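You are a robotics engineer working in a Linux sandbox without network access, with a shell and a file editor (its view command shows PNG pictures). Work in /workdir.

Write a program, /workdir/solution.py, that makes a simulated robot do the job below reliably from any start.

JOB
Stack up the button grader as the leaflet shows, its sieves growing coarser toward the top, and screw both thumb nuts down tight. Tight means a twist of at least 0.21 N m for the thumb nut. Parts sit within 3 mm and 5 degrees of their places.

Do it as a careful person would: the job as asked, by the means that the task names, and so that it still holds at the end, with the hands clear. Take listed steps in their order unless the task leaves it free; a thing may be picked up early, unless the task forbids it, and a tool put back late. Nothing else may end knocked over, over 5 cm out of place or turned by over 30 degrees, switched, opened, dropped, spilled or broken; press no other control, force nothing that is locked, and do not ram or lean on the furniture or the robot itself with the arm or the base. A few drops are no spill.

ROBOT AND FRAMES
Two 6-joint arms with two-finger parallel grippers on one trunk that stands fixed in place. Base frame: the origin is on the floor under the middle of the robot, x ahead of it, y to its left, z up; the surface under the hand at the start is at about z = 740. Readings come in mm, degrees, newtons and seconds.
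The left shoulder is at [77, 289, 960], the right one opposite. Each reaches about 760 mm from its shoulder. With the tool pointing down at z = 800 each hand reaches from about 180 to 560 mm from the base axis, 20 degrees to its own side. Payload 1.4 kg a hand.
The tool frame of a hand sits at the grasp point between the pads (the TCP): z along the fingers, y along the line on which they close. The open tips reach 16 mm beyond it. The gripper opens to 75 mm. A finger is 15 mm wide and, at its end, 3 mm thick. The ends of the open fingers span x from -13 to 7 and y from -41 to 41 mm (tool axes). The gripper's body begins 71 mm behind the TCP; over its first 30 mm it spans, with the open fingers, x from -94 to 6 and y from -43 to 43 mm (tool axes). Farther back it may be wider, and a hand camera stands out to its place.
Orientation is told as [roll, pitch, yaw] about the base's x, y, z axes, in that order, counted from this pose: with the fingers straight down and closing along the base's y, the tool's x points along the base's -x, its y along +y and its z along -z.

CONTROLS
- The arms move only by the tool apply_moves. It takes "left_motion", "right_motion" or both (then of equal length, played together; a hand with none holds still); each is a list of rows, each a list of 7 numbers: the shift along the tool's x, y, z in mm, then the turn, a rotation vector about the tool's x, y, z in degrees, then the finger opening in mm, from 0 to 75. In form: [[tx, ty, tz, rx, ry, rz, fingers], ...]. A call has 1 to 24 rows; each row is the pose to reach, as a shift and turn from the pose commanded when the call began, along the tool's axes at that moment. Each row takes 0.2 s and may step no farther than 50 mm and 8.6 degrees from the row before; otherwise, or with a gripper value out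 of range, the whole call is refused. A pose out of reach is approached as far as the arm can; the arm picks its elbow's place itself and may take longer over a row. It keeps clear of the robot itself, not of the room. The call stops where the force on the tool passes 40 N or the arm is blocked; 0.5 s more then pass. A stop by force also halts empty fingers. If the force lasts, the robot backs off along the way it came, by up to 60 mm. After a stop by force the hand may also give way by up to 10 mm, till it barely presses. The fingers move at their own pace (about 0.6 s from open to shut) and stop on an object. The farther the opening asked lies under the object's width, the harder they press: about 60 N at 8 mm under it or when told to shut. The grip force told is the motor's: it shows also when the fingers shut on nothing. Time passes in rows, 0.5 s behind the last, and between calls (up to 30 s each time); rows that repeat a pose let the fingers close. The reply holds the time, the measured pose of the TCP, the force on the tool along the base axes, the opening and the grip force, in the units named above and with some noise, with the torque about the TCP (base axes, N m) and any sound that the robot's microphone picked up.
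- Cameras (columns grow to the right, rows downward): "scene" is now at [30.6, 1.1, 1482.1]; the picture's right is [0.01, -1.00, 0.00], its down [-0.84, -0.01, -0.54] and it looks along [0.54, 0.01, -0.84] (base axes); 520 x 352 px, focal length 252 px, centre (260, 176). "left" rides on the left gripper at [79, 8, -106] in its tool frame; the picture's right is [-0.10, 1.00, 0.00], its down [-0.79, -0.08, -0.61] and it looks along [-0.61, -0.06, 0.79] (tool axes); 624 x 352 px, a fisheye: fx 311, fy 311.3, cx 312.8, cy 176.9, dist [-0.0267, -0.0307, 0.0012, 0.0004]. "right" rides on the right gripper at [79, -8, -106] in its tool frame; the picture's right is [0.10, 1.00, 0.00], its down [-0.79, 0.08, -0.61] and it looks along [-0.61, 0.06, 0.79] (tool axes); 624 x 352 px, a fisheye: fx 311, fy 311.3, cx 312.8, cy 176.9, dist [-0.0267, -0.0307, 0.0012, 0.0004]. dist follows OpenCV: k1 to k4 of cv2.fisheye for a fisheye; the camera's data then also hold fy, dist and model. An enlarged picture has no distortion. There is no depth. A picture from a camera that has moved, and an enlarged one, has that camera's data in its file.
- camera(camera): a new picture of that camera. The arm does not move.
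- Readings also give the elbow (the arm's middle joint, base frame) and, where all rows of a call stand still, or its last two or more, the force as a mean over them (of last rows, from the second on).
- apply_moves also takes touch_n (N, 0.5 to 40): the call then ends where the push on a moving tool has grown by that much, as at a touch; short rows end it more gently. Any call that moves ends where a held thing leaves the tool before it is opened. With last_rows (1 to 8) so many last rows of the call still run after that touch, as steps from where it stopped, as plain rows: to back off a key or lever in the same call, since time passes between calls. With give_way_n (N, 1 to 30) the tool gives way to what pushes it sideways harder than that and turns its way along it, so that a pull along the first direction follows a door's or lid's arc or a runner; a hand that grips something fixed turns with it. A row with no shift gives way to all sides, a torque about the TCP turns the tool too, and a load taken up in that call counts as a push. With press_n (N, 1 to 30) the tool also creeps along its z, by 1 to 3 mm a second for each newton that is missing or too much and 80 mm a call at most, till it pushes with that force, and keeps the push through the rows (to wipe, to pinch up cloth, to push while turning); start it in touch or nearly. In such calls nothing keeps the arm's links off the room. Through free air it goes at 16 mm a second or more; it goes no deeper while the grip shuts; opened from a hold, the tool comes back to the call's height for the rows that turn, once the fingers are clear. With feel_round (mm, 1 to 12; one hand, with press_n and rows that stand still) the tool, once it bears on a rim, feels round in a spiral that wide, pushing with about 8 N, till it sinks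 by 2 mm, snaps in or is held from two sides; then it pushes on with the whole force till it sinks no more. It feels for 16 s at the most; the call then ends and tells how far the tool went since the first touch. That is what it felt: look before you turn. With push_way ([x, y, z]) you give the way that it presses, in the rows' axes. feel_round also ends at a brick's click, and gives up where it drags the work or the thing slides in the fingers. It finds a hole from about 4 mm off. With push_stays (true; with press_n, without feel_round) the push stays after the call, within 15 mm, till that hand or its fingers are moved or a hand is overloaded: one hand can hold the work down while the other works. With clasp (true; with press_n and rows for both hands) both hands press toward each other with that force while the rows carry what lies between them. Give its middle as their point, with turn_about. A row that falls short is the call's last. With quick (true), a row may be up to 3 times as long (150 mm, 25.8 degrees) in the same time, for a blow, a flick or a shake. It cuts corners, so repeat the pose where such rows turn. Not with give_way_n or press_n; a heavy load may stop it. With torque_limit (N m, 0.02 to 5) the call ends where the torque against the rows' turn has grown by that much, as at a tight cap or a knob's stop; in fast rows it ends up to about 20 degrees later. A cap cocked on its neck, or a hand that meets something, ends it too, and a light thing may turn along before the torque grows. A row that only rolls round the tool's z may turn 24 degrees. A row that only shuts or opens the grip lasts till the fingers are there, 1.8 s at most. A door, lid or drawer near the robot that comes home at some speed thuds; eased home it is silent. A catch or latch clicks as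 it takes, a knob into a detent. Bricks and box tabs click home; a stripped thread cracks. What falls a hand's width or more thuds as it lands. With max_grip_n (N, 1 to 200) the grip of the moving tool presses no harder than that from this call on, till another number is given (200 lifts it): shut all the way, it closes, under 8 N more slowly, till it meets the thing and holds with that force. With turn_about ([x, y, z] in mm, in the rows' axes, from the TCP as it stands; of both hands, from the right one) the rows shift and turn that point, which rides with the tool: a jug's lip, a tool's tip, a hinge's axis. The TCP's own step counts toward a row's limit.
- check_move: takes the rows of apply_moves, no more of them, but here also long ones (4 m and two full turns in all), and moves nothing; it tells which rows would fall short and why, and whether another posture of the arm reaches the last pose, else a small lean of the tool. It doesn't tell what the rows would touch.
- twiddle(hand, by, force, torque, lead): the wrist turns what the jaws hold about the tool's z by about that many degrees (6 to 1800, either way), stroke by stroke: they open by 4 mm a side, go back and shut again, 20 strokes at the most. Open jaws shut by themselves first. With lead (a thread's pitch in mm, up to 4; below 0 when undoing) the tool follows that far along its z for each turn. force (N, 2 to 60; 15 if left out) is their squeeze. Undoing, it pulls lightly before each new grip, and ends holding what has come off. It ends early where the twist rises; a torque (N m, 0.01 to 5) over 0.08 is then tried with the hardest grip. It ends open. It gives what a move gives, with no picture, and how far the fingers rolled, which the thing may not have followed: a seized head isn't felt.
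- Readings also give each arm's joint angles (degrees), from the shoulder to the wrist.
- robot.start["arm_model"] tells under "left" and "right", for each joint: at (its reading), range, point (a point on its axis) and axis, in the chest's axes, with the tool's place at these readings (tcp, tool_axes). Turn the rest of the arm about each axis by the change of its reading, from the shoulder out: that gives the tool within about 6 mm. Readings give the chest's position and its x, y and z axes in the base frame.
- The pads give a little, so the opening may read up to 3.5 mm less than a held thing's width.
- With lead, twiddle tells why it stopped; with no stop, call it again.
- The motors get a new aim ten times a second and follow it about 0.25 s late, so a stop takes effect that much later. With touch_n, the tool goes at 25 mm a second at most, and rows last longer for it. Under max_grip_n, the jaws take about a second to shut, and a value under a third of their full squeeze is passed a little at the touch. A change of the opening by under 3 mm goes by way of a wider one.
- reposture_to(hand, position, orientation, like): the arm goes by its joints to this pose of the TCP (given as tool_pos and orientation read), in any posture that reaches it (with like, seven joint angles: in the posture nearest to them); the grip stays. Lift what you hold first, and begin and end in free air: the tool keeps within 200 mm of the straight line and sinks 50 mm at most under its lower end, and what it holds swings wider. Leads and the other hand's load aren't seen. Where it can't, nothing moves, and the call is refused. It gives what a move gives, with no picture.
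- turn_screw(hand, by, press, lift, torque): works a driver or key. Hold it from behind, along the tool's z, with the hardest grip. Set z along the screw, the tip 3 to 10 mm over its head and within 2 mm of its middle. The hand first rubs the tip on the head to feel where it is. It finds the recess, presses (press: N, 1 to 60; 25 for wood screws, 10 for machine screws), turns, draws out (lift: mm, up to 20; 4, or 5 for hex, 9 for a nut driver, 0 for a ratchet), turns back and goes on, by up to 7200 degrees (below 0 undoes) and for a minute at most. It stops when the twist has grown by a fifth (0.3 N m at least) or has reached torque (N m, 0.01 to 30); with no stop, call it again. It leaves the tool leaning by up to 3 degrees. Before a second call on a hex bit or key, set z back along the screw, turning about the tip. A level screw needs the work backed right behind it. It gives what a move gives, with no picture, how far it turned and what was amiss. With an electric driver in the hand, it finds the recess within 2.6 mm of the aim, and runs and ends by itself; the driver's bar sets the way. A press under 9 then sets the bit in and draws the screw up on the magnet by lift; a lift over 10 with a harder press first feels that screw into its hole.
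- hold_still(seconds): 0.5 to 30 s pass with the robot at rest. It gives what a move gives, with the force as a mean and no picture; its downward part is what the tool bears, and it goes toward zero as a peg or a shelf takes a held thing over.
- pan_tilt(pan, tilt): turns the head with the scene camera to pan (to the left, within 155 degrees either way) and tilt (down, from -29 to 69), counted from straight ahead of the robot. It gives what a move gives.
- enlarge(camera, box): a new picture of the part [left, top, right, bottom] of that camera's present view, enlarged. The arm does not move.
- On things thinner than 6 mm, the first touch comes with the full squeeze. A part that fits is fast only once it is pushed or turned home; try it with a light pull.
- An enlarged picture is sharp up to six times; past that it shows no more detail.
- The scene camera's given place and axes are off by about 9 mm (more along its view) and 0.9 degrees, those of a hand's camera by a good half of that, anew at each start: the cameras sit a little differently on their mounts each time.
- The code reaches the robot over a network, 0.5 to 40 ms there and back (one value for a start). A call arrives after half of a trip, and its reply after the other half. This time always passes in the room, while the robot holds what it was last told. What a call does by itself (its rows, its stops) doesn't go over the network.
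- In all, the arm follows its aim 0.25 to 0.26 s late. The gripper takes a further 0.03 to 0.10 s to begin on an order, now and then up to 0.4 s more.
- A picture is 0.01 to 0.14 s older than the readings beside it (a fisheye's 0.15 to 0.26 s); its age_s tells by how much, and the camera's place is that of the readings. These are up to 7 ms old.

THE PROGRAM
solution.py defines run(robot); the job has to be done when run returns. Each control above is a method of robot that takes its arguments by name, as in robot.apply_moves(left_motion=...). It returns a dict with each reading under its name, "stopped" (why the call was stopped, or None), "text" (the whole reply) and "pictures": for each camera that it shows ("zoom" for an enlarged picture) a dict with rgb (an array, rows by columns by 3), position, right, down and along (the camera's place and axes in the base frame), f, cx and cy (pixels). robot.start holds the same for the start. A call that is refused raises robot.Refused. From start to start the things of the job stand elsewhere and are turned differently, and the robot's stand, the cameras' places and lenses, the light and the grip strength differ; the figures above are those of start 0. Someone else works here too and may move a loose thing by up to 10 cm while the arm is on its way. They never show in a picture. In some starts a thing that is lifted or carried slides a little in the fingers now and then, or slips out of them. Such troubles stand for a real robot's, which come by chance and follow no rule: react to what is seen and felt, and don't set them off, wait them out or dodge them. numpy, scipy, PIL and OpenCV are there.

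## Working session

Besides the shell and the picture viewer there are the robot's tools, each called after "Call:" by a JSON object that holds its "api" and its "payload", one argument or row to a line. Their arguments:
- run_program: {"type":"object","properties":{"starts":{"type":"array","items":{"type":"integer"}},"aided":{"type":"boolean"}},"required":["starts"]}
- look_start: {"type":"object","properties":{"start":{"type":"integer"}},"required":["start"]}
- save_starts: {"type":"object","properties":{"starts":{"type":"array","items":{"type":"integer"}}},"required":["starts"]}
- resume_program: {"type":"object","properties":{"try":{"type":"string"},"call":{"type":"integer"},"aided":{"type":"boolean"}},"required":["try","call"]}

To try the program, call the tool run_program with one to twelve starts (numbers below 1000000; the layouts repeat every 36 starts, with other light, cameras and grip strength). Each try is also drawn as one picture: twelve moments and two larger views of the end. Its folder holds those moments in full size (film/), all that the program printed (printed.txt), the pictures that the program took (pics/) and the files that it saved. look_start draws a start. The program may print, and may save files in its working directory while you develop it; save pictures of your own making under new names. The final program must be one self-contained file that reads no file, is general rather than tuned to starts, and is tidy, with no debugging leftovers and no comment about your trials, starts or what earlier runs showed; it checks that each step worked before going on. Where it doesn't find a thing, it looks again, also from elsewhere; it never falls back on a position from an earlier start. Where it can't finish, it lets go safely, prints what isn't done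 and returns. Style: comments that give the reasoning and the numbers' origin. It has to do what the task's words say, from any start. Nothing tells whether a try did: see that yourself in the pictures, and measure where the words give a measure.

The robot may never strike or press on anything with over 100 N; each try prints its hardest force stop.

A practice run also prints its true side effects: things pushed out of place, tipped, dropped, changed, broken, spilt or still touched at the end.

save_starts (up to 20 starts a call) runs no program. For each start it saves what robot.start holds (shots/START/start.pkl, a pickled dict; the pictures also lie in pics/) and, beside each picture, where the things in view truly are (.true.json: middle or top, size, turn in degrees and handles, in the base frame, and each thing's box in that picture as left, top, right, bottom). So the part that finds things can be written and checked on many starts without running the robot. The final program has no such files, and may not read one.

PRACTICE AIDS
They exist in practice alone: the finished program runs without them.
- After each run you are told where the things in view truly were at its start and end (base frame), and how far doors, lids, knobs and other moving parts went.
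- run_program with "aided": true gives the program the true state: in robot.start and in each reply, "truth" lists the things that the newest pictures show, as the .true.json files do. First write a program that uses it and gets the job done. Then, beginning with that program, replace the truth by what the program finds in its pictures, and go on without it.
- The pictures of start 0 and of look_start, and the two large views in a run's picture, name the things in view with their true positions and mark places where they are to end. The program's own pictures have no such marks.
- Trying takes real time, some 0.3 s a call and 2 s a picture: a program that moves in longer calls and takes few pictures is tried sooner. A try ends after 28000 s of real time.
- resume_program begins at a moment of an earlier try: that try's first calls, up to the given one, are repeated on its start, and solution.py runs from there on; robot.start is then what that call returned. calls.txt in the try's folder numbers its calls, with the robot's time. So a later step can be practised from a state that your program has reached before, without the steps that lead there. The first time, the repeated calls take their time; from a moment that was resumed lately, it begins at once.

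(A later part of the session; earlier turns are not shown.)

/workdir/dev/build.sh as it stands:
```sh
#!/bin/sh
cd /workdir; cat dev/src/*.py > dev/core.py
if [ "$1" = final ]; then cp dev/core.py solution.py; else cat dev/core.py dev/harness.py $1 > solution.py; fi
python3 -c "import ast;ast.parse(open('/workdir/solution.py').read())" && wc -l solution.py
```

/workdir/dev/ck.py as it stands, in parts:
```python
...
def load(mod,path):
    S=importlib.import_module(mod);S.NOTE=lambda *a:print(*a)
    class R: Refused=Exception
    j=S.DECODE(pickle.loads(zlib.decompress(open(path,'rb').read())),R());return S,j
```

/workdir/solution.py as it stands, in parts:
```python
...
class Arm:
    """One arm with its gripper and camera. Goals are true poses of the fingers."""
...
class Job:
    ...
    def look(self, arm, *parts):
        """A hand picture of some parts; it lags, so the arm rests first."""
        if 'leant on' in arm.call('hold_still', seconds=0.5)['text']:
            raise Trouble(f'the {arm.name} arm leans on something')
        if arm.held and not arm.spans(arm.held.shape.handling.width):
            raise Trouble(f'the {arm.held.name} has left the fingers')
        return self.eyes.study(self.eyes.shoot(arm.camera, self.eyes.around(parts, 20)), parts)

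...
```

```bash
cd /workdir/dev; export OMP_NUM_THREADS=1 OPENBLAS_NUM_THREADS=1; cat src030/*.py harness.py > ../solution.py; python3 lays4.py 5 19 0 18 6 16| cut -c1-330; ./build.sh; python3 - <<'EOF'
import pickle
L=pickle.load(open('layouts.pkl','rb'))
print([(t['name'],t['centre'][:2]) for t in L[19] if 'nut' in t['name'] or 'base' in t['name'] or 'collar' in t['name']])
EOF
grep -h "rehearsed thumb\|relay\|PICK thumb" ../runs/02[78]_start55/notes.txt | cut -c1-150
```

```text
5 (23s): hardship 1.42; rehearsed clamp bar inf; relay clamp bar 8.47 1.59 21 (array([352.,  60.]), 90.0); pick 6.9 left 41 ((-96.00000000000001), (200.0), array([ 0.28, -0.11, -0.  ]))
19 (33s): hardship 1.99; rehearsed clamp bar 3.1; rehearsed thumb nut 3.96; rehearsed thumb nut inf; relay thumb nut inf inf 30 None
0 (4s): hardship 2.29; rehearsed clamp bar 3.57
18 (4s): hardship 1.9; rehearsed clamp bar 3.21
6 (15s): hardship inf; rehearsed thumb nut 5.19; relay thumb nut 2.33 0.42 3 (array([304., -12.]), 0.0); pick 1.9 left 41 ((0.0), (200.0), array([ 0.29, -0.09, -0.  ])); DRAG 67.0 -35 0.5 right 32.0 -> [530.16 101.54] 74 hard 1.72; hardship 1.72
16 (4s): hardship 1.82; rehearsed collar 3.2
2426 solution.py
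[('grader base', [554.0, 73.0]), ('collar', [358.0, 97.0]), ('collar', [371.0, -37.0]), ('thumb nut', [662.0, 102.0]), ('thumb nut', [702.0, -17.0])]
[51 71s] rehearsed thumb nut 5.41
[51 71s] relay thumb nut 3.08 0.42 5 (array([424., -60.]), 0.0)
[51 71s] PICK thumb nut 2.66 left 46 (np.float64(-48.0), np.float64(199.9975582917516), array([ 0.28, -0.1 , -0.  ]))
[81 144s] rehearsed thumb nut inf
[81 144s] relay thumb nut inf inf 28 None
[390 640s] PICK thumb nut 0.45 left 28 (np.float64(-40.0), 60, array([ 0., -0., -0.]))
[525 870s] relay thumb nut 8.26 0.9 21 (array([400.,  84.]), 0.0)
[525 870s] PICK thumb nut 7.36 right 53 (np.float64(24.0), 60, array([ 0.27,  0.12, -0.  ]))
[552 945s] PICK thumb nut 0.93 left 41 (np.float64(-32.0), np.float64(199.99607993839106), array([ 0., -0., -0.]))
[51 72s] rehearsed thumb nut 5.01
[51 72s] relay thumb nut 3.09 0.42 5 (array([424., -60.]), 0.0)
[51 72s] PICK thumb nut 2.66 left 46 (np.float64(-48.0), np.float64(199.99759868819763), array([ 0.28, -0.1 , -0.  ]))
[79 142s] rehearsed thumb nut inf
[79 142s] relay thumb nut inf inf 29 None
[410 645s] PICK thumb nut 0.45 left 28 (np.float64(-40.0), 60, array([ 0., -0., -0.]))
[566 912s] relay thumb nut 8.22 0.89 21 (array([400.,  84.]), 0.0)
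[566 912s] PICK thumb nut 7.33 right 53 (np.float64(24.0), 60, array([ 0.27,  0.12, -0.  ]))
[597 998s] PICK thumb nut 0.92 left 41 (np.float64(-32.0), np.float64(199.99556694056173), array([ 0., -0., -0.]))
```

```bash
cd /workdir/dev; ./build.sh dev/x_drop.py; cp ../solution.py sol032.py; cp -r src src032
```

```text
2468 solution.py
```

Call:
{"api": "run_program", "payload": {
  "starts": [116,126,109,119,127,108,110,112,114,117],
  "aided": true
}}

```text
start 116: the program ran to its end; ended at 1744 s after 1057 calls; force stops 0; side effects: none; picture: runs/032_start116/film.png
truly, at the start (base frame, mm): grader base middle [526.0, 106.0, 828.0], turned -17.0 degrees; catch pan middle [337.0, -100.0, 755.0], turned 90.0 degrees; pink sieve middle [615.0, 283.0, 755.0], turned 27.0 degrees; teal sieve middle [473.0, -160.0, 755.0], turned -106.0 degrees; orange sieve middle [308.0, 266.0, 755.0], turned 88.0 degrees; purple sieve middle [623.0, -126.0, 755.0], turned 101.0 degrees; grader lid middle [450.0, 258.0, 757.0], turned -174.0 degrees; clamp bar middle [374.0, 92.0, 746.0], turned -79.0 degrees; collar middle [481.0, -24.0, 745.0], turned 135.0 degrees; collar middle [619.0, -14.0, 745.0], turned -40.0 degrees; thumb nut middle [274.0, -14.0, 750.0], turned -106.0 degrees; thumb nut middle [305.0, 169.0, 750.0], turned 4.0 degrees; teal box left front ear middle [354.0, -271.0, 741.0], turned to -0.0 degrees (shut 90.0, open 0.0); teal box left side middle [443.0, -271.0, 741.0], turned to 0.0 degrees (shut 90.0, open 0.0); blue t-shirt middle [399.0, 510.0, 762.0], its own corners (two of the hem, then the upper outer ends) [[373.0, 526.0, 741.0], [416.0, 478.0, 776.0], [413.0, 430.0, 773.0], [363.0, 611.0, 746.0]], the middle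 of its top edge [502.0, 448.0, 744.0], 25% lying open; teal box left back ear middle [529.0, -271.0, 741.0], turned to 0.0 degrees (shut 90.0, open 0.0)
truly, at the end (base frame, mm): grader base middle [526.0, 106.0, 828.0], turned -17.0 degrees; catch pan middle [525.0, 106.0, 770.0], turned 132.0 degrees; pink sieve middle [526.0, 106.0, 794.0], turned -25.0 degrees; teal sieve middle [525.0, 106.0, 818.0], turned -113.0 degrees; orange sieve middle [525.0, 106.0, 842.0], turned 126.0 degrees; purple sieve middle [526.0, 106.0, 866.0], turned 127.0 degrees; grader lid middle [526.0, 106.0, 892.0], turned 170.0 degrees; clamp bar middle [526.0, 106.0, 891.0], turned -16.0 degrees; collar middle [590.0, 87.0, 902.0], turned -90.0 degrees; collar middle [461.0, 125.0, 902.0], turned -129.0 degrees; thumb nut middle [590.0, 87.0, 918.0], turned -42.0 degrees; thumb nut middle [462.0, 125.0, 917.0], turned -103.0 degrees; teal box inner wall middle [305.0, -400.0, 741.0], turned to -0.0 degrees (shut 90.0, open 0.0); teal box wall top middle [331.0, -400.0, 741.0], turned to -0.0 degrees (shut 90.0, open 0.0); teal box right front ear middle [354.0, -529.0, 741.0], turned to -0.0 degrees (shut 90.0, open 0.0); blue t-shirt middle [399.0, 510.0, 762.0], its own corners (two of the hem, then the upper outer ends) [[373.0, 526.0, 741.0], [416.0, 478.0, 776.0], [413.0, 430.0, 773.0], [363.0, 611.0, 746.0]], the middle of its top edge [502.0, 448.0, 744.0], 25% lying open
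truly, parts that move: teal box left front ear turns from 90 (shut) to 0 (open) degrees: -0 at the start, -0 to -0 on the way, -0 at the end; teal box left side turns from 90 (shut) to 0 (open) degrees: 0 at the start, 0 to 0 on the way, 0 at the end; teal box left back ear turns from 90 (shut) to 0 (open) degrees: 0 at the start, 0 to 0 on the way, 0 at the end; teal box inner wall turns from 90 (shut) to 0 (open) degrees: -0 at the start, -0 to -0 on the way, -0 at the end; teal box wall top turns from 90 (shut) to 0 (open) degrees: -0 at the start, -0 to -0 on the way, -0 at the end; teal box right front ear turns from 90 (shut) to 0 (open) degrees: -0 at the start, -0 to -0 on the way, -0 at the end; teal box front wall turns from 90 (shut) to 0 (open) degrees: -0 at the start, -0 to -0 on the way, -0 at the end; teal box left lid wing turns from 90 (shut) to 0 (open) degrees: 0 at the start, 0 to 0 on the way, 0 at the end
The grader is stacked up and tight.

start 126: the program ran to its end; ended at 1985 s after 1181 calls; force stops 0; side effects: none; picture: runs/032_start126/film.png
truly, at the start (base frame, mm): grader base middle [530.0, -22.0, 828.0], turned -94.0 degrees; catch pan middle [337.0, -225.0, 755.0], turned 66.0 degrees; pink sieve middle [611.0, 165.0, 755.0], turned -165.0 degrees; teal sieve middle [470.0, -210.0, 755.0], turned -90.0 degrees; orange sieve middle [329.0, 201.0, 755.0], turned 94.0 degrees; purple sieve middle [613.0, -238.0, 755.0], turned -41.0 degrees; grader lid middle [470.0, 160.0, 757.0], turned -90.0 degrees; clamp bar middle [426.0, -37.0, 746.0], turned -83.0 degrees; collar middle [315.0, 113.0, 745.0], turned 114.0 degrees; collar middle [343.0, -29.0, 745.0], turned -132.0 degrees; thumb nut middle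 [274.0, -65.0, 750.0], turned -44.0 degrees; thumb nut middle [381.0, 106.0, 750.0], turned 142.0 degrees; blue t-shirt middle [399.0, 411.0, 762.0], its own corners (two of the hem, then the upper outer ends) [[372.0, 426.0, 741.0], [416.0, 378.0, 776.0], [413.0, 330.0, 773.0], [363.0, 511.0, 746.0]], the middle of its top edge [502.0, 348.0, 744.0], 25% lying open; teal box left front ear middle [354.0, -371.0, 741.0], turned to -0.0 degrees (shut 90.0, open 0.0); teal box left side middle [443.0, -371.0, 741.0], turned to 0.0 degrees (shut 90.0, open 0.0); teal box left back ear middle [529.0, -371.0, 741.0], turned to 0.0 degrees (shut 90.0, open 0.0)
truly, at the end (base frame, mm): grader base middle [530.0, -21.0, 828.0], turned -94.0 degrees; catch pan middle [529.0, -21.0, 770.0], turned 74.0 degrees; pink sieve middle [530.0, -21.0, 794.0], turned 148.0 degrees; teal sieve middle [529.0, -21.0, 818.0], turned -42.0 degrees; orange sieve middle [529.0, -22.0, 842.0], turned 79.0 degrees; purple sieve middle [529.0, -21.0, 866.0], turned 1.0 degrees; grader lid middle [528.0, -21.0, 892.0], turned -106.0 degrees; clamp bar middle [530.0, -21.0, 891.0], turned -94.0 degrees; collar middle [526.0, -88.0, 902.0], turned 54.0 degrees; collar middle [535.0, 45.0, 902.0], turned 173.0 degrees; thumb nut middle [534.0, 45.0, 918.0], turned -42.0 degrees; thumb nut middle [525.0, -88.0, 917.0], turned 93.0 degrees; teal box inner wall middle [305.0, -500.0, 741.0], turned to -0.0 degrees (shut 90.0, open 0.0); teal box wall top middle [331.0, -500.0, 741.0], turned to -0.0 degrees (shut 90.0, open 0.0); teal box front wall middle [357.0, -500.0, 741.0], turned to -0.0 degrees (shut 90.0, open 0.0); blue t-shirt middle [399.0, 411.0, 762.0], its own corners (two of the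 hem, then the upper outer ends) [[372.0, 426.0, 741.0], [416.0, 378.0, 776.0], [413.0, 330.0, 773.0], [363.0, 511.0, 746.0]], the middle of its top edge [502.0, 348.0, 744.0], 25% lying open
truly, parts that move: teal box left front ear turns from 90 (shut) to 0 (open) degrees: -0 at the start, -0 to -0 on the way, -0 at the end; teal box left side turns from 90 (shut) to 0 (open) degrees: 0 at the start, 0 to 0 on the way, 0 at the end; teal box left back ear turns from 90 (shut) to 0 (open) degrees: 0 at the start, 0 to 0 on the way, 0 at the end; teal box inner wall turns from 90 (shut) to 0 (open) degrees: -0 at the start, -0 to -0 on the way, -0 at the end; teal box wall top turns from 90 (shut) to 0 (open) degrees: -0 at the start, -0 to -0 on the way, -0 at the end; teal box front wall turns from 90 (shut) to 0 (open) degrees: -0 at the start, -0 to -0 on the way, -0 at the end; teal box left lid wing turns from 90 (shut) to 0 (open) degrees: 0 at the start, 0 to 0 on the way, 0 at the end
The grader is stacked up and tight.

start 109: the program ran to its end; ended at 1998 s after 1233 calls; force stops 0; side effects: none; picture: runs/032_start109/film.png
truly, at the start (base frame, mm): grader base middle [532.0, -98.0, 828.0], turned 140.0 degrees; catch pan middle [346.0, -291.0, 755.0], turned -175.0 degrees; pink sieve middle [635.0, 102.0, 755.0], turned -90.0 degrees; teal sieve middle [477.0, -307.0, 755.0], turned -90.0 degrees; orange sieve middle [316.0, 118.0, 755.0], turned -157.0 degrees; purple sieve middle [633.0, -292.0, 755.0], turned -50.0 degrees; grader lid middle [469.0, 133.0, 757.0], turned -65.0 degrees; clamp bar middle [386.0, -82.0, 746.0], turned -96.0 degrees; collar middle [470.0, 28.0, 745.0], turned 91.0 degrees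; collar middle [253.0, -186.0, 745.0], turned 146.0 degrees; thumb nut middle [320.0, -50.0, 750.0], turned -73.0 degrees; thumb nut middle [316.0, -115.0, 750.0], turned -121.0 degrees; teal box left front ear middle [354.0, -421.0, 741.0], turned to -0.0 degrees (shut 90.0, open 0.0); teal box left side middle [443.0, -421.0, 741.0], turned to 0.0 degrees (shut 90.0, open 0.0); teal box inner wall middle [305.0, -550.0, 741.0], turned to -0.0 degrees (shut 90.0, open 0.0); teal box left back ear middle [529.0, -421.0, 741.0], turned to 0.0 degrees (shut 90.0, open 0.0)
truly, at the end (base frame, mm): grader base middle [532.0, -98.0, 828.0], turned 140.0 degrees; catch pan middle [533.0, -98.0, 770.0], turned 160.0 degrees; pink sieve middle [532.0, -98.0, 794.0], turned -102.0 degrees; teal sieve middle [532.0, -97.0, 818.0], turned -93.0 degrees; orange sieve middle [532.0, -97.0, 842.0], turned 153.0 degrees; purple sieve middle [532.0, -97.0, 866.0], turned -27.0 degrees; grader lid middle [532.0, -97.0, 892.0], turned -81.0 degrees; clamp bar middle [532.0, -98.0, 891.0], turned -40.0 degrees; collar middle [480.0, -55.0, 902.0], turned -66.0 degrees; collar middle [583.0, -141.0, 902.0], turned -26.0 degrees; thumb nut middle [583.0, -141.0, 917.0], turned 42.0 degrees; thumb nut middle [481.0, -55.0, 918.0], turned 130.0 degrees; teal box inner wall middle [305.0, -550.0, 741.0], turned to -0.0 degrees (shut 90.0, open 0.0); teal box wall top middle [331.0, -550.0, 741.0], turned to -0.0 degrees (shut 90.0, open 0.0); teal box left front ear middle [354.0, -421.0, 741.0], turned to -0.0 degrees (shut 90.0, open 0.0); teal box front wall middle [357.0, -550.0, 741.0], turned to -0.0 degrees (shut 90.0, open 0.0)
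truly, parts that move: teal box left front ear turns from 90 (shut) to 0 (open) degrees: -0 at the start, -0 to -0 on the way, -0 at the end; teal box left side turns from 90 (shut) to 0 (open) degrees: 0 at the start, 0 to 0 on the way, 0 at the end; teal box inner wall turns from 90 (shut) to 0 (open) degrees: -0 at the start, -0 to -0 on the way, -0 at the end; teal box left back ear turns from 90 (shut) to 0 (open) degrees: 0 at the start, 0 to 0 on the way, 0 at the end; teal box wall top turns from 90 (shut) to 0 (open) degrees: -0 at the start, -0 to -0 on the way, -0 at the end; teal box front wall turns from 90 (shut) to 0 (open) degrees: -0 at the start, -0 to -0 on the way, -0 at the end; teal box left lid wing turns from 90 (shut) to 0 (open) degrees: 0 at the start, 0 to 0 on the way, 0 at the end; teal box lid turns from 90 (shut) to 0 (open) degrees: -0 at the start, -0 to -0 on the way, -0 at the end
Mishap: the right arm stopped: stopped in row 7 (right hand): the held thing left the tool; the commanded pose is now the measured one.
Mishap: the left arm stopped: stopped in row 7 (left hand): the held thing left the tool; the commanded pose is now the measured one.
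The grader is stacked up and tight.

start 119: the program ran to its end; ended at 1967 s after 1185 calls; force stops 0; side effects: none; picture: runs/032_start119/film.png
truly, at the start (base frame, mm): grader base middle [561.0, -66.0, 828.0], turned -75.0 degrees; catch pan middle [304.0, -221.0, 755.0], turned 84.0 degrees; pink sieve middle [605.0, 113.0, 755.0], turned -108.0 degrees; teal sieve middle [465.0, -296.0, 755.0], turned -107.0 degrees; orange sieve middle [317.0, 136.0, 755.0], turned -9.0 degrees; purple sieve middle [608.0, -248.0, 755.0], turned -166.0 degrees; grader lid middle [468.0, 112.0, 757.0], turned -82.0 degrees; clamp bar middle [398.0, -107.0, 746.0], turned 93.0 degrees; collar middle [454.0, -33.0, 745.0], turned -16.0 degrees; collar middle [298.0, -332.0, 745.0], turned 119.0 degrees; thumb nut middle [339.0, 41.0, 750.0], turned 48.0 degrees; thumb nut middle [276.0, -42.0, 750.0], turned 71.0 degrees; blue t-shirt middle [399.0, 360.0, 762.0], its own corners (two of the hem, then the upper outer ends) [[373.0, 376.0, 741.0], [416.0, 328.0, 776.0], [413.0, 280.0, 773.0], [363.0, 461.0, 746.0]], the middle of its top edge [502.0, 298.0, 744.0], 25% lying open; teal box left front ear middle [354.0, -421.0, 741.0], turned to -0.0 degrees (shut 90.0, open 0.0); folded pink t-shirt middle [641.0, 406.0, 770.0], turned -89.0 degrees; folded pink t-shirt middle [637.0, 399.0, 750.0], turned -91.0 degrees
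truly, at the end (base frame, mm): grader base middle [542.0, -63.0, 828.0], turned -62.0 degrees; catch pan middle [541.0, -63.0, 770.0], turned 117.0 degrees; pink sieve middle [541.0, -62.0, 794.0], turned -113.0 degrees; teal sieve middle [541.0, -63.0, 818.0], turned -118.0 degrees; orange sieve middle [540.0, -64.0, 842.0], turned -72.0 degrees; purple sieve middle [540.0, -64.0, 866.0], turned -176.0 degrees; grader lid middle [540.0, -64.0, 892.0], turned -98.0 degrees; clamp bar middle [542.0, -63.0, 891.0], turned 118.0 degrees; collar middle [573.0, -122.0, 902.0], turned -2.0 degrees; collar middle [511.0, -4.0, 902.0], turned -152.0 degrees; thumb nut middle [510.0, -4.0, 918.0], turned 85.0 degrees; thumb nut middle [573.0, -122.0, 917.0], turned 20.0 degrees; teal box inner wall middle [305.0, -550.0, 741.0], turned to -0.0 degrees (shut 90.0, open 0.0); teal box wall top middle [331.0, -550.0, 741.0], turned to -0.0 degrees (shut 90.0, open 0.0); teal box left front ear middle [354.0, -421.0, 741.0], turned to -0.0 degrees (shut 90.0, open 0.0); teal box front wall middle [356.0, -550.0, 741.0], turned to -0.0 degrees (shut 90.0, open 0.0)
truly, parts that move: teal box left front ear turns from 90 (shut) to 0 (open) degrees: -0 at the start, -0 to -0 on the way, -0 at the end; teal box left side turns from 90 (shut) to 0 (open) degrees: 0 at the start, 0 to 0 on the way, 0 at the end; teal box left back ear turns from 90 (shut) to 0 (open) degrees: 0 at the start, 0 to 0 on the way, 0 at the end; teal box inner wall turns from 90 (shut) to 0 (open) degrees: -0 at the start, -0 to -0 on the way, -0 at the end; teal box wall top turns from 90 (shut) to 0 (open) degrees: -0 at the start, -0 to -0 on the way, -0 at the end; teal box front wall turns from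 90 (shut) to 0 (open) degrees: -0 at the start, -0 to -0 on the way, -0 at the end; teal box left lid wing turns from 90 (shut) to 0 (open) degrees: 0 at the start, 0 to 0 on the way, 0 at the end; teal box lid turns from 90 (shut) to 0 (open) degrees: -0 at the start, -0 to -0 on the way, -0 at the end
The grader is stacked up and tight.

start 127: the program ran to its end; ended at 2092 s after 1247 calls; force stops 0; side effects: none; picture: runs/032_start127/film.png
truly, at the start (base frame, mm): grader base middle [554.0, 73.0, 828.0], turned -82.0 degrees; catch pan middle [392.0, -150.0, 755.0], turned -89.0 degrees; pink sieve middle [659.0, 281.0, 755.0], turned -82.0 degrees; teal sieve middle [520.0, -128.0, 755.0], turned -85.0 degrees; orange sieve middle [338.0, 282.0, 755.0], turned 93.0 degrees; purple sieve middle [657.0, -169.0, 755.0], turned 111.0 degrees; grader lid middle [486.0, 256.0, 757.0], turned -153.0 degrees; clamp bar middle [448.0, 77.0, 746.0], turned -86.0 degrees; collar middle [358.0, 97.0, 745.0], turned 168.0 degrees; collar middle [371.0, -37.0, 745.0], turned 151.0 degrees; thumb nut middle [662.0, 102.0, 750.0], turned 156.0 degrees; thumb nut middle [702.0, -17.0, 750.0], turned -135.0 degrees; teal box left front ear middle [404.0, -271.0, 741.0], turned to -0.0 degrees (shut 90.0, open 0.0); teal box left side middle [493.0, -271.0, 741.0], turned to 0.0 degrees (shut 90.0, open 0.0); teal box inner wall middle [355.0, -400.0, 741.0], turned to -0.0 degrees (shut 90.0, open 0.0); teal box wall top middle [381.0, -400.0, 741.0], turned to -0.0 degrees (shut 90.0, open 0.0)
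truly, at the end (base frame, mm): grader base middle [554.0, 74.0, 828.0], turned -82.0 degrees; catch pan middle [554.0, 74.0, 770.0], turned -82.0 degrees; pink sieve middle [553.0, 73.0, 794.0], turned -119.0 degrees; teal sieve middle [553.0, 74.0, 818.0], turned -60.0 degrees; orange sieve middle [554.0, 73.0, 842.0], turned 32.0 degrees; purple sieve middle [554.0, 72.0, 866.0], turned 141.0 degrees; grader lid middle [554.0, 72.0, 892.0], turned -158.0 degrees; clamp bar middle [553.0, 74.0, 891.0], turned -82.0 degrees; collar middle [544.0, 140.0, 902.0], turned 98.0 degrees; collar middle [563.0, 8.0, 902.0], turned 13.0 degrees; thumb nut middle [544.0, 140.0, 917.0], turned -88.0 degrees; thumb nut middle [564.0, 7.0, 918.0], turned 107.0 degrees; teal box inner wall middle [355.0, -400.0, 741.0], turned to -0.0 degrees (shut 90.0, open 0.0); teal box wall top middle [381.0, -400.0, 741.0], turned to -0.0 degrees (shut 90.0, open 0.0); teal box right front ear middle [404.0, -529.0, 741.0], turned to -0.0 degrees (shut 90.0, open 0.0); teal box front wall middle [407.0, -400.0, 741.0], turned to -0.0 degrees (shut 90.0, open 0.0)
truly, parts that move: teal box left front ear turns from 90 (shut) to 0 (open) degrees: -0 at the start, -0 to -0 on the way, -0 at the end; teal box left side turns from 90 (shut) to 0 (open) degrees: 0 at the start, 0 to 0 on the way, 0 at the end; teal box inner wall turns from 90 (shut) to 0 (open) degrees: -0 at the start, -0 to -0 on the way, -0 at the end; teal box wall top turns from 90 (shut) to 0 (open) degrees: -0 at the start, -0 to -0 on the way, -0 at the end; teal box right front ear turns from 90 (shut) to 0 (open) degrees: -0 at the start, -0 to -0 on the way, -0 at the end; teal box front wall turns from 90 (shut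) to 0 (open) degrees: -0 at the start, -0 to -0 on the way, -0 at the end; teal box left back ear turns from 90 (shut) to 0 (open) degrees: 0 at the start, 0 to 0 on the way, 0 at the end; teal box left lid wing turns from 90 (shut) to 0 (open) degrees: 0 at the start, 0 to 0 on the way, 0 at the end
Mishap: the right arm stopped: stopped in row 4 (right hand): the held thing left the tool; the commanded pose is now the measured one.
Mishap: the thumb nut is not where it was seen.
The grader is stacked up and tight.

start 108: the program ran to its end; ended at 1963 s after 1178 calls; force stops 0; side effects: none; picture: runs/032_start108/film.png
truly, at the start (base frame, mm): grader base middle [540.0, -43.0, 828.0], turned -92.0 degrees; catch pan middle [386.0, -253.0, 755.0], turned -108.0 degrees; pink sieve middle [660.0, 201.0, 755.0], turned -167.0 degrees; teal sieve middle [519.0, -233.0, 755.0], turned -93.0 degrees; orange sieve middle [380.0, 188.0, 755.0], turned -74.0 degrees; purple sieve middle [663.0, -231.0, 755.0], turned -104.0 degrees; grader lid middle [517.0, 128.0, 757.0], turned -101.0 degrees; clamp bar middle [435.0, -36.0, 746.0], turned -92.0 degrees; collar middle [346.0, -19.0, 745.0], turned -69.0 degrees; collar middle [386.0, 47.0, 745.0], turned -117.0 degrees; thumb nut middle [330.0, 65.0, 750.0], turned -8.0 degrees; thumb nut middle [360.0, -97.0, 750.0], turned 29.0 degrees; blue t-shirt middle [449.0, 410.0, 762.0], its own corners (two of the hem, then the upper outer ends) [[423.0, 426.0, 741.0], [466.0, 378.0, 776.0], [463.0, 330.0, 773.0], [413.0, 511.0, 746.0]], the middle of its top edge [552.0, 348.0, 744.0], 25% lying open; teal box left front ear middle [404.0, -371.0, 741.0], turned to -0.0 degrees (shut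 90.0, open 0.0); teal box left side middle [493.0, -371.0, 741.0], turned to 0.0 degrees (shut 90.0, open 0.0); teal box left back ear middle [579.0, -371.0, 741.0], turned to 0.0 degrees (shut 90.0, open 0.0)
truly, at the end (base frame, mm): grader base middle [540.0, -43.0, 828.0], turned -92.0 degrees; catch pan middle [540.0, -43.0, 770.0], turned -44.0 degrees; pink sieve middle [539.0, -43.0, 794.0], turned 153.0 degrees; teal sieve middle [539.0, -43.0, 818.0], turned -46.0 degrees; orange sieve middle [539.0, -42.0, 842.0], turned -88.0 degrees; purple sieve middle [539.0, -42.0, 866.0], turned -81.0 degrees; grader lid middle [539.0, -43.0, 892.0], turned -126.0 degrees; clamp bar middle [540.0, -43.0, 891.0], turned -92.0 degrees; collar middle [543.0, 25.0, 902.0], turned 107.0 degrees; collar middle [538.0, -110.0, 902.0], turned -5.0 degrees; thumb nut middle [543.0, 24.0, 918.0], turned 67.0 degrees; thumb nut middle [538.0, -110.0, 917.0], turned -116.0 degrees; teal box inner wall middle [355.0, -500.0, 741.0], turned to -0.0 degrees (shut 90.0, open 0.0); teal box wall top middle [381.0, -500.0, 741.0], turned to -0.0 degrees (shut 90.0, open 0.0); teal box front wall middle [406.0, -500.0, 741.0], turned to -0.0 degrees (shut 90.0, open 0.0); teal box left front ear middle [404.0, -371.0, 741.0], turned to -0.0 degrees (shut 90.0, open 0.0)
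truly, parts that move: teal box left front ear turns from 90 (shut) to 0 (open) degrees: -0 at the start, -0 to -0 on the way, -0 at the end; teal box left side turns from 90 (shut) to 0 (open) degrees: 0 at the start, 0 to 0 on the way, 0 at the end; teal box left back ear turns from 90 (shut) to 0 (open) degrees: 0 at the start, 0 to 0 on the way, 0 at the end; teal box inner wall turns from 90 (shut) to 0 (open) degrees: -0 at the start, -0 to -0 on the way, -0 at the end; teal box wall top turns from 90 (shut) to 0 (open) degrees: -0 at the start, -0 to -0 on the way, -0 at the end; teal box front wall turns from 90 (shut) to 0 (open) degrees: -0 at the start, -0 to -0 on the way, -0 at the end; teal box left lid wing turns from 90 (shut) to 0 (open) degrees: 0 at the start, 0 to 0 on the way, 0 at the end
The grader is stacked up and tight.

start 110: the program ran to its end; ended at 1984 s after 1145 calls; force stops 0; side effects: none; picture: runs/032_start110/film.png
truly, at the start (base frame, mm): grader base middle [510.0, 24.0, 828.0], turned -104.0 degrees; catch pan middle [333.0, -157.0, 755.0], turned 72.0 degrees; pink sieve middle [621.0, 213.0, 755.0], turned -98.0 degrees; teal sieve middle [471.0, -174.0, 755.0], turned -92.0 degrees; orange sieve middle [329.0, 177.0, 755.0], turned -98.0 degrees; purple sieve middle [626.0, -214.0, 755.0], turned 113.0 degrees; grader lid middle [467.0, 229.0, 757.0], turned -85.0 degrees; clamp bar middle [379.0, 14.0, 746.0], turned -95.0 degrees; collar middle [353.0, 300.0, 745.0], turned -91.0 degrees; collar middle [323.0, -1.0, 745.0], turned -30.0 degrees; thumb nut middle [309.0, 55.0, 750.0], turned -85.0 degrees; thumb nut middle [298.0, -57.0, 750.0], turned -95.0 degrees; teal box left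 front ear middle [354.0, -321.0, 741.0], turned to -0.0 degrees (shut 90.0, open 0.0); teal box left side middle [443.0, -321.0, 741.0], turned to 0.0 degrees (shut 90.0, open 0.0); teal box left back ear middle [529.0, -321.0, 741.0], turned to 0.0 degrees (shut 90.0, open 0.0); teal box inner wall middle [305.0, -450.0, 741.0], turned to -0.0 degrees (shut 90.0, open 0.0)
truly, at the end (base frame, mm): grader base middle [510.0, 24.0, 828.0], turned -104.0 degrees; catch pan middle [510.0, 25.0, 770.0], turned 73.0 degrees; pink sieve middle [510.0, 25.0, 794.0], turned -153.0 degrees; teal sieve middle [509.0, 25.0, 818.0], turned -67.0 degrees; orange sieve middle [509.0, 25.0, 842.0], turned -100.0 degrees; purple sieve middle [509.0, 25.0, 866.0], turned 144.0 degrees; grader lid middle [508.0, 25.0, 892.0], turned -108.0 degrees; clamp bar middle [509.0, 24.0, 891.0], turned -103.0 degrees; collar middle [525.0, 89.0, 902.0], turned 61.0 degrees; collar middle [494.0, -41.0, 902.0], turned -51.0 degrees; thumb nut middle [494.0, -41.0, 917.0], turned 134.0 degrees; thumb nut middle [525.0, 90.0, 918.0], turned -141.0 degrees; teal box inner wall middle [305.0, -450.0, 741.0], turned to -0.0 degrees (shut 90.0, open 0.0); teal box wall top middle [331.0, -450.0, 741.0], turned to -0.0 degrees (shut 90.0, open 0.0); teal box front wall middle [357.0, -450.0, 741.0], turned to -0.0 degrees (shut 90.0, open 0.0); blue t-shirt middle [399.0, 461.0, 762.0], its own corners (two of the hem, then the upper outer ends) [[372.0, 476.0, 741.0], [416.0, 428.0, 776.0], [413.0, 380.0, 773.0], [363.0, 561.0, 746.0]], the middle of its top edge [502.0, 398.0, 744.0], 25% lying open
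truly, parts that move: teal box left front ear turns from 90 (shut) to 0 (open) degrees: -0 at the start, -0 to -0 on the way, -0 at the end; teal box left side turns from 90 (shut) to 0 (open) degrees: 0 at the start, 0 to 0 on the way, 0 at the end; teal box left back ear turns from 90 (shut) to 0 (open) degrees: 0 at the start, 0 to 0 on the way, 0 at the end; teal box inner wall turns from 90 (shut) to 0 (open) degrees: -0 at the start, -0 to -0 on the way, -0 at the end; teal box wall top turns from 90 (shut) to 0 (open) degrees: -0 at the start, -0 to -0 on the way, -0 at the end; teal box front wall turns from 90 (shut) to 0 (open) degrees: -0 at the start, -0 to -0 on the way, -0 at the end; teal box right front ear turns from 90 (shut) to 0 (open) degrees: -0 at the start, -0 to -0 on the way, -0 at the end; teal box left lid wing turns from 90 (shut) to 0 (open) degrees: 0 at the start, 0 to 0 on the way, 0 at the end
The grader is stacked up and tight.

start 112: the program ran to its end; ended at 1961 s after 1175 calls; force stops 0; side effects: none; picture: runs/032_start112/film.png
truly, at the start (base frame, mm): grader base middle [575.0, 3.0, 828.0], turned 76.0 degrees; catch pan middle [348.0, -226.0, 755.0], turned -178.0 degrees; pink sieve middle [642.0, 210.0, 755.0], turned -98.0 degrees; teal sieve middle [472.0, -181.0, 755.0], turned -92.0 degrees; orange sieve middle [335.0, 216.0, 755.0], turned 30.0 degrees; purple sieve middle [626.0, -202.0, 755.0], turned 52.0 degrees; grader lid middle [475.0, 205.0, 757.0], turned -6.0 degrees; clamp bar middle [386.0, 46.0, 746.0], turned -81.0 degrees; collar middle [300.0, -90.0, 745.0], turned -26.0 degrees; collar middle [466.0, -58.0, 745.0], turned 144.0 degrees; thumb nut middle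 [355.0, -75.0, 750.0], turned 26.0 degrees; thumb nut middle [299.0, 79.0, 750.0], turned 53.0 degrees; teal box left front ear middle [354.0, -321.0, 741.0], turned to -0.0 degrees (shut 90.0, open 0.0); teal box left side middle [443.0, -321.0, 741.0], turned to 0.0 degrees (shut 90.0, open 0.0); teal box left back ear middle [529.0, -321.0, 741.0], turned to 0.0 degrees (shut 90.0, open 0.0); blue t-shirt middle [399.0, 460.0, 762.0], its own corners (two of the hem, then the upper outer ends) [[373.0, 476.0, 741.0], [416.0, 428.0, 776.0], [413.0, 380.0, 773.0], [363.0, 561.0, 746.0]], the middle of its top edge [502.0, 398.0, 744.0], 25% lying open
truly, at the end (base frame, mm): grader base middle [575.0, 3.0, 828.0], turned 75.0 degrees; catch pan middle [576.0, 3.0, 770.0], turned -123.0 degrees; pink sieve middle [575.0, 3.0, 794.0], turned -138.0 degrees; teal sieve middle [575.0, 3.0, 818.0], turned -69.0 degrees; orange sieve middle [575.0, 2.0, 842.0], turned 2.0 degrees; purple sieve middle [575.0, 2.0, 866.0], turned 86.0 degrees; grader lid middle [576.0, 2.0, 892.0], turned -14.0 degrees; clamp bar middle [576.0, 3.0, 891.0], turned -105.0 degrees; collar middle [593.0, 68.0, 902.0], turned 157.0 degrees; collar middle [559.0, -62.0, 902.0], turned -170.0 degrees; thumb nut middle [592.0, 68.0, 918.0], turned -156.0 degrees; thumb nut middle [559.0, -62.0, 917.0], turned 168.0 degrees; teal box inner wall middle [305.0, -450.0, 741.0], turned to -0.0 degrees (shut 90.0, open 0.0); teal box wall top middle [331.0, -450.0, 741.0], turned to -0.0 degrees (shut 90.0, open 0.0); teal box front wall middle [356.0, -450.0, 741.0], turned to -0.0 degrees (shut 90.0, open 0.0); blue t-shirt middle [399.0, 460.0, 762.0], its own corners (two of the hem, then the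 upper outer ends) [[373.0, 476.0, 741.0], [416.0, 428.0, 776.0], [413.0, 380.0, 773.0], [363.0, 561.0, 746.0]], the middle of its top edge [502.0, 398.0, 744.0], 25% lying open
truly, parts that move: teal box left front ear turns from 90 (shut) to 0 (open) degrees: -0 at the start, -0 to -0 on the way, -0 at the end; teal box left side turns from 90 (shut) to 0 (open) degrees: 0 at the start, 0 to 0 on the way, 0 at the end; teal box left back ear turns from 90 (shut) to 0 (open) degrees: 0 at the start, 0 to 0 on the way, 0 at the end; teal box inner wall turns from 90 (shut) to 0 (open) degrees: -0 at the start, -0 to -0 on the way, -0 at the end; teal box wall top turns from 90 (shut) to 0 (open) degrees: -0 at the start, -0 to -0 on the way, -0 at the end; teal box front wall turns from 90 (shut) to 0 (open) degrees: -0 at the start, -0 to -0 on the way, -0 at the end; teal box right front ear turns from 90 (shut) to 0 (open) degrees: -0 at the start, -0 to -0 on the way, -0 at the end; teal box back wall turns from 90 (shut) to 0 (open) degrees: -0 at the start, -0 to -0 on the way, -0 at the end
Mishap: the purple sieve does not sit right.
The grader is stacked up and tight.

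start 114: the program ran to its end; ended at 1902 s after 1138 calls; force stops 0; side effects: none; picture: runs/032_start114/film.png
truly, at the start (base frame, mm): grader base middle [551.0, 104.0, 828.0], turned -94.0 degrees; catch pan middle [389.0, -118.0, 755.0], turned -89.0 degrees; pink sieve middle [678.0, 277.0, 755.0], turned -8.0 degrees; teal sieve middle [525.0, -72.0, 755.0], turned -92.0 degrees; orange sieve middle [389.0, 269.0, 755.0], turned -128.0 degrees; purple sieve middle [673.0, -113.0, 755.0], turned -140.0 degrees; grader lid middle [555.0, 281.0, 757.0], turned -92.0 degrees; clamp bar middle [427.0, 85.0, 746.0], turned -99.0 degrees; collar middle [503.0, -173.0, 745.0], turned 56.0 degrees; collar middle [359.0, 44.0, 745.0], turned -176.0 degrees; thumb nut middle [349.0, 138.0, 750.0], turned -89.0 degrees; thumb nut middle [670.0, 113.0, 750.0], turned 53.0 degrees; teal box inner wall middle [355.0, -400.0, 741.0], turned to -0.0 degrees (shut 90.0, open 0.0); teal box wall top middle [381.0, -400.0, 741.0], turned to -0.0 degrees (shut 90.0, open 0.0); teal box front wall middle [406.0, -400.0, 741.0], turned to -0.0 degrees (shut 90.0, open 0.0); teal box right front ear middle [404.0, -529.0, 741.0], turned to -0.0 degrees (shut 90.0, open 0.0)
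truly, at the end (base frame, mm): grader base middle [534.0, 96.0, 828.0], turned -108.0 degrees; catch pan middle [535.0, 96.0, 770.0], turned -109.0 degrees; pink sieve middle [535.0, 96.0, 794.0], turned -56.0 degrees; teal sieve middle [534.0, 96.0, 818.0], turned -101.0 degrees; orange sieve middle [533.0, 96.0, 842.0], turned -178.0 degrees; purple sieve middle [533.0, 96.0, 866.0], turned -115.0 degrees; grader lid middle [533.0, 95.0, 892.0], turned -108.0 degrees; clamp bar middle [534.0, 96.0, 891.0], turned -108.0 degrees; collar middle [554.0, 160.0, 902.0], turned -138.0 degrees; collar middle [514.0, 33.0, 902.0], turned -30.0 degrees; thumb nut middle [514.0, 32.0, 918.0], turned 36.0 degrees; thumb nut middle [555.0, 160.0, 917.0], turned -89.0 degrees; teal box inner wall middle [355.0, -400.0, 741.0], turned to -0.0 degrees (shut 90.0, open 0.0); teal box wall top middle [381.0, -400.0, 741.0], turned to -0.0 degrees (shut 90.0, open 0.0); teal box right front ear middle [404.0, -529.0, 741.0], turned to -0.0 degrees (shut 90.0, open 0.0); teal box front wall middle [406.0, -400.0, 741.0], turned to -0.0 degrees (shut 90.0, open 0.0)
truly, parts that move: teal box inner wall turns from 90 (shut) to 0 (open) degrees: -0 at the start, -0 to -0 on the way, -0 at the end; teal box wall top turns from 90 (shut) to 0 (open) degrees: -0 at the start, -0 to -0 on the way, -0 at the end; teal box front wall turns from 90 (shut) to 0 (open) degrees: -0 at the start, -0 to -0 on the way, -0 at the end; teal box right front ear turns from 90 (shut) to 0 (open) degrees: -0 at the start, -0 to -0 on the way, -0 at the end; teal box left front ear turns from 90 (shut) to 0 (open) degrees: -0 at the start, -0 to -0 on the way, -0 at the end; teal box left side turns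 from 90 (shut) to 0 (open) degrees: 0 at the start, 0 to 0 on the way, 0 at the end; teal box left back ear turns from 90 (shut) to 0 (open) degrees: 0 at the start, 0 to 0 on the way, 0 at the end; teal box left lid wing turns from 90 (shut) to 0 (open) degrees: 0 at the start, 0 to 0 on the way, 0 at the end
The grader is stacked up and tight.

start 117: the program ran to its end; ended at 567 s after 463 calls; force stops 0; side effects: none; picture: runs/032_start117/film.png
truly, at the start (base frame, mm): grader base middle [637.0, 93.0, 828.0], turned -179.0 degrees; catch pan middle [322.0, -164.0, 755.0], turned 11.0 degrees; pink sieve middle [666.0, 254.0, 755.0], turned -98.0 degrees; teal sieve middle [510.0, -149.0, 755.0], turned -89.0 degrees; orange sieve middle [373.0, 276.0, 755.0], turned -94.0 degrees; purple sieve middle [683.0, -162.0, 755.0], turned 93.0 degrees; grader lid middle [520.0, 239.0, 757.0], turned -81.0 degrees; clamp bar middle [468.0, 81.0, 746.0], turned -109.0 degrees; collar middle [461.0, -66.0, 745.0], turned -17.0 degrees; collar middle [370.0, -31.0, 745.0], turned 75.0 degrees; thumb nut middle [346.0, 152.0, 750.0], turned 7.0 degrees; thumb nut middle [315.0, 41.0, 750.0], turned -123.0 degrees; teal box left front ear middle [404.0, -271.0, 741.0], turned to -0.0 degrees (shut 90.0, open 0.0); teal box left side middle [493.0, -271.0, 741.0], turned to 0.0 degrees (shut 90.0, open 0.0); teal box inner wall middle [355.0, -400.0, 741.0], turned to -0.0 degrees (shut 90.0, open 0.0); teal box wall top middle [381.0, -400.0, 741.0], turned to -0.0 degrees (shut 90.0, open 0.0)
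truly, at the end (base frame, mm): grader base middle [609.0, 98.0, 828.0], turned -174.0 degrees; catch pan middle [322.0, -164.0, 755.0], turned 11.0 degrees; pink sieve middle [666.0, 254.0, 755.0], turned -98.0 degrees; teal sieve middle [510.0, -149.0, 755.0], turned -89.0 degrees; orange sieve middle [373.0, 276.0, 755.0], turned -94.0 degrees; purple sieve middle [555.0, -43.0, 755.0], turned 92.0 degrees; grader lid middle [520.0, 239.0, 757.0], turned -81.0 degrees; clamp bar middle [432.0, 76.0, 746.0], turned -89.0 degrees; collar middle [461.0, -66.0, 745.0], turned -17.0 degrees; collar middle [370.0, -31.0, 745.0], turned 75.0 degrees; thumb nut middle [346.0, 152.0, 750.0], turned 7.0 degrees; thumb nut middle [315.0, 41.0, 750.0], turned -123.0 degrees; teal box inner wall middle [355.0, -400.0, 741.0], turned to -0.0 degrees (shut 90.0, open 0.0); teal box wall top middle [381.0, -400.0, 741.0], turned to -0.0 degrees (shut 90.0, open 0.0); teal box right front ear middle [404.0, -529.0, 741.0], turned to -0.0 degrees (shut 90.0, open 0.0); teal box front wall middle [406.0, -400.0, 741.0], turned to -0.0 degrees (shut 90.0, open 0.0)
truly, parts that move: teal box left front ear turns from 90 (shut) to 0 (open) degrees: -0 at the start, -0 to -0 on the way, -0 at the end; teal box left side turns from 90 (shut) to 0 (open) degrees: 0 at the start, 0 to 0 on the way, 0 at the end; teal box inner wall turns from 90 (shut) to 0 (open) degrees: -0 at the start, -0 to -0 on the way, -0 at the end; teal box wall top turns from 90 (shut) to 0 (open) degrees: -0 at the start, -0 to -0 on the way, -0 at the end; teal box right front ear turns from 90 (shut) to 0 (open) degrees: -0 at the start, -0 to -0 on the way, -0 at the end; teal box front wall turns from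 90 (shut) to 0 (open) degrees: -0 at the start, -0 to -0 on the way, -0 at the end; teal box left back ear turns from 90 (shut) to 0 (open) degrees: 0 at the start, 0 to 0 on the way, 0 at the end; teal box left lid wing turns from 90 (shut) to 0 (open) degrees: 0 at the start, 0 to 0 on the way, 0 at the end
Mishap: the base is not where it was seen.
Mishap: the catch pan is not where it was seen.
Mishap: the catch pan is not where it was seen.
Mishap: the catch pan is not to be found.
Mishap: the catch pan is not where it was seen.
Mishap: the catch pan is not to be found.
Mishap: the catch pan is not to be found.
Mishap: the catch pan is not to be found.
Giving up: the same step has failed seven times.
Not done: the catch pan is not in place; the pink sieve is not in place; the teal sieve is not in place; the orange sieve is not in place; the purple sieve is not in place; the lid is not in place; the clamp bar is not in place; the collar is not in place; the collar is not in place; the thumb nut is not in place; the thumb nut is not in place; a thumb nut is not tight; a thumb nut is not tight.
```

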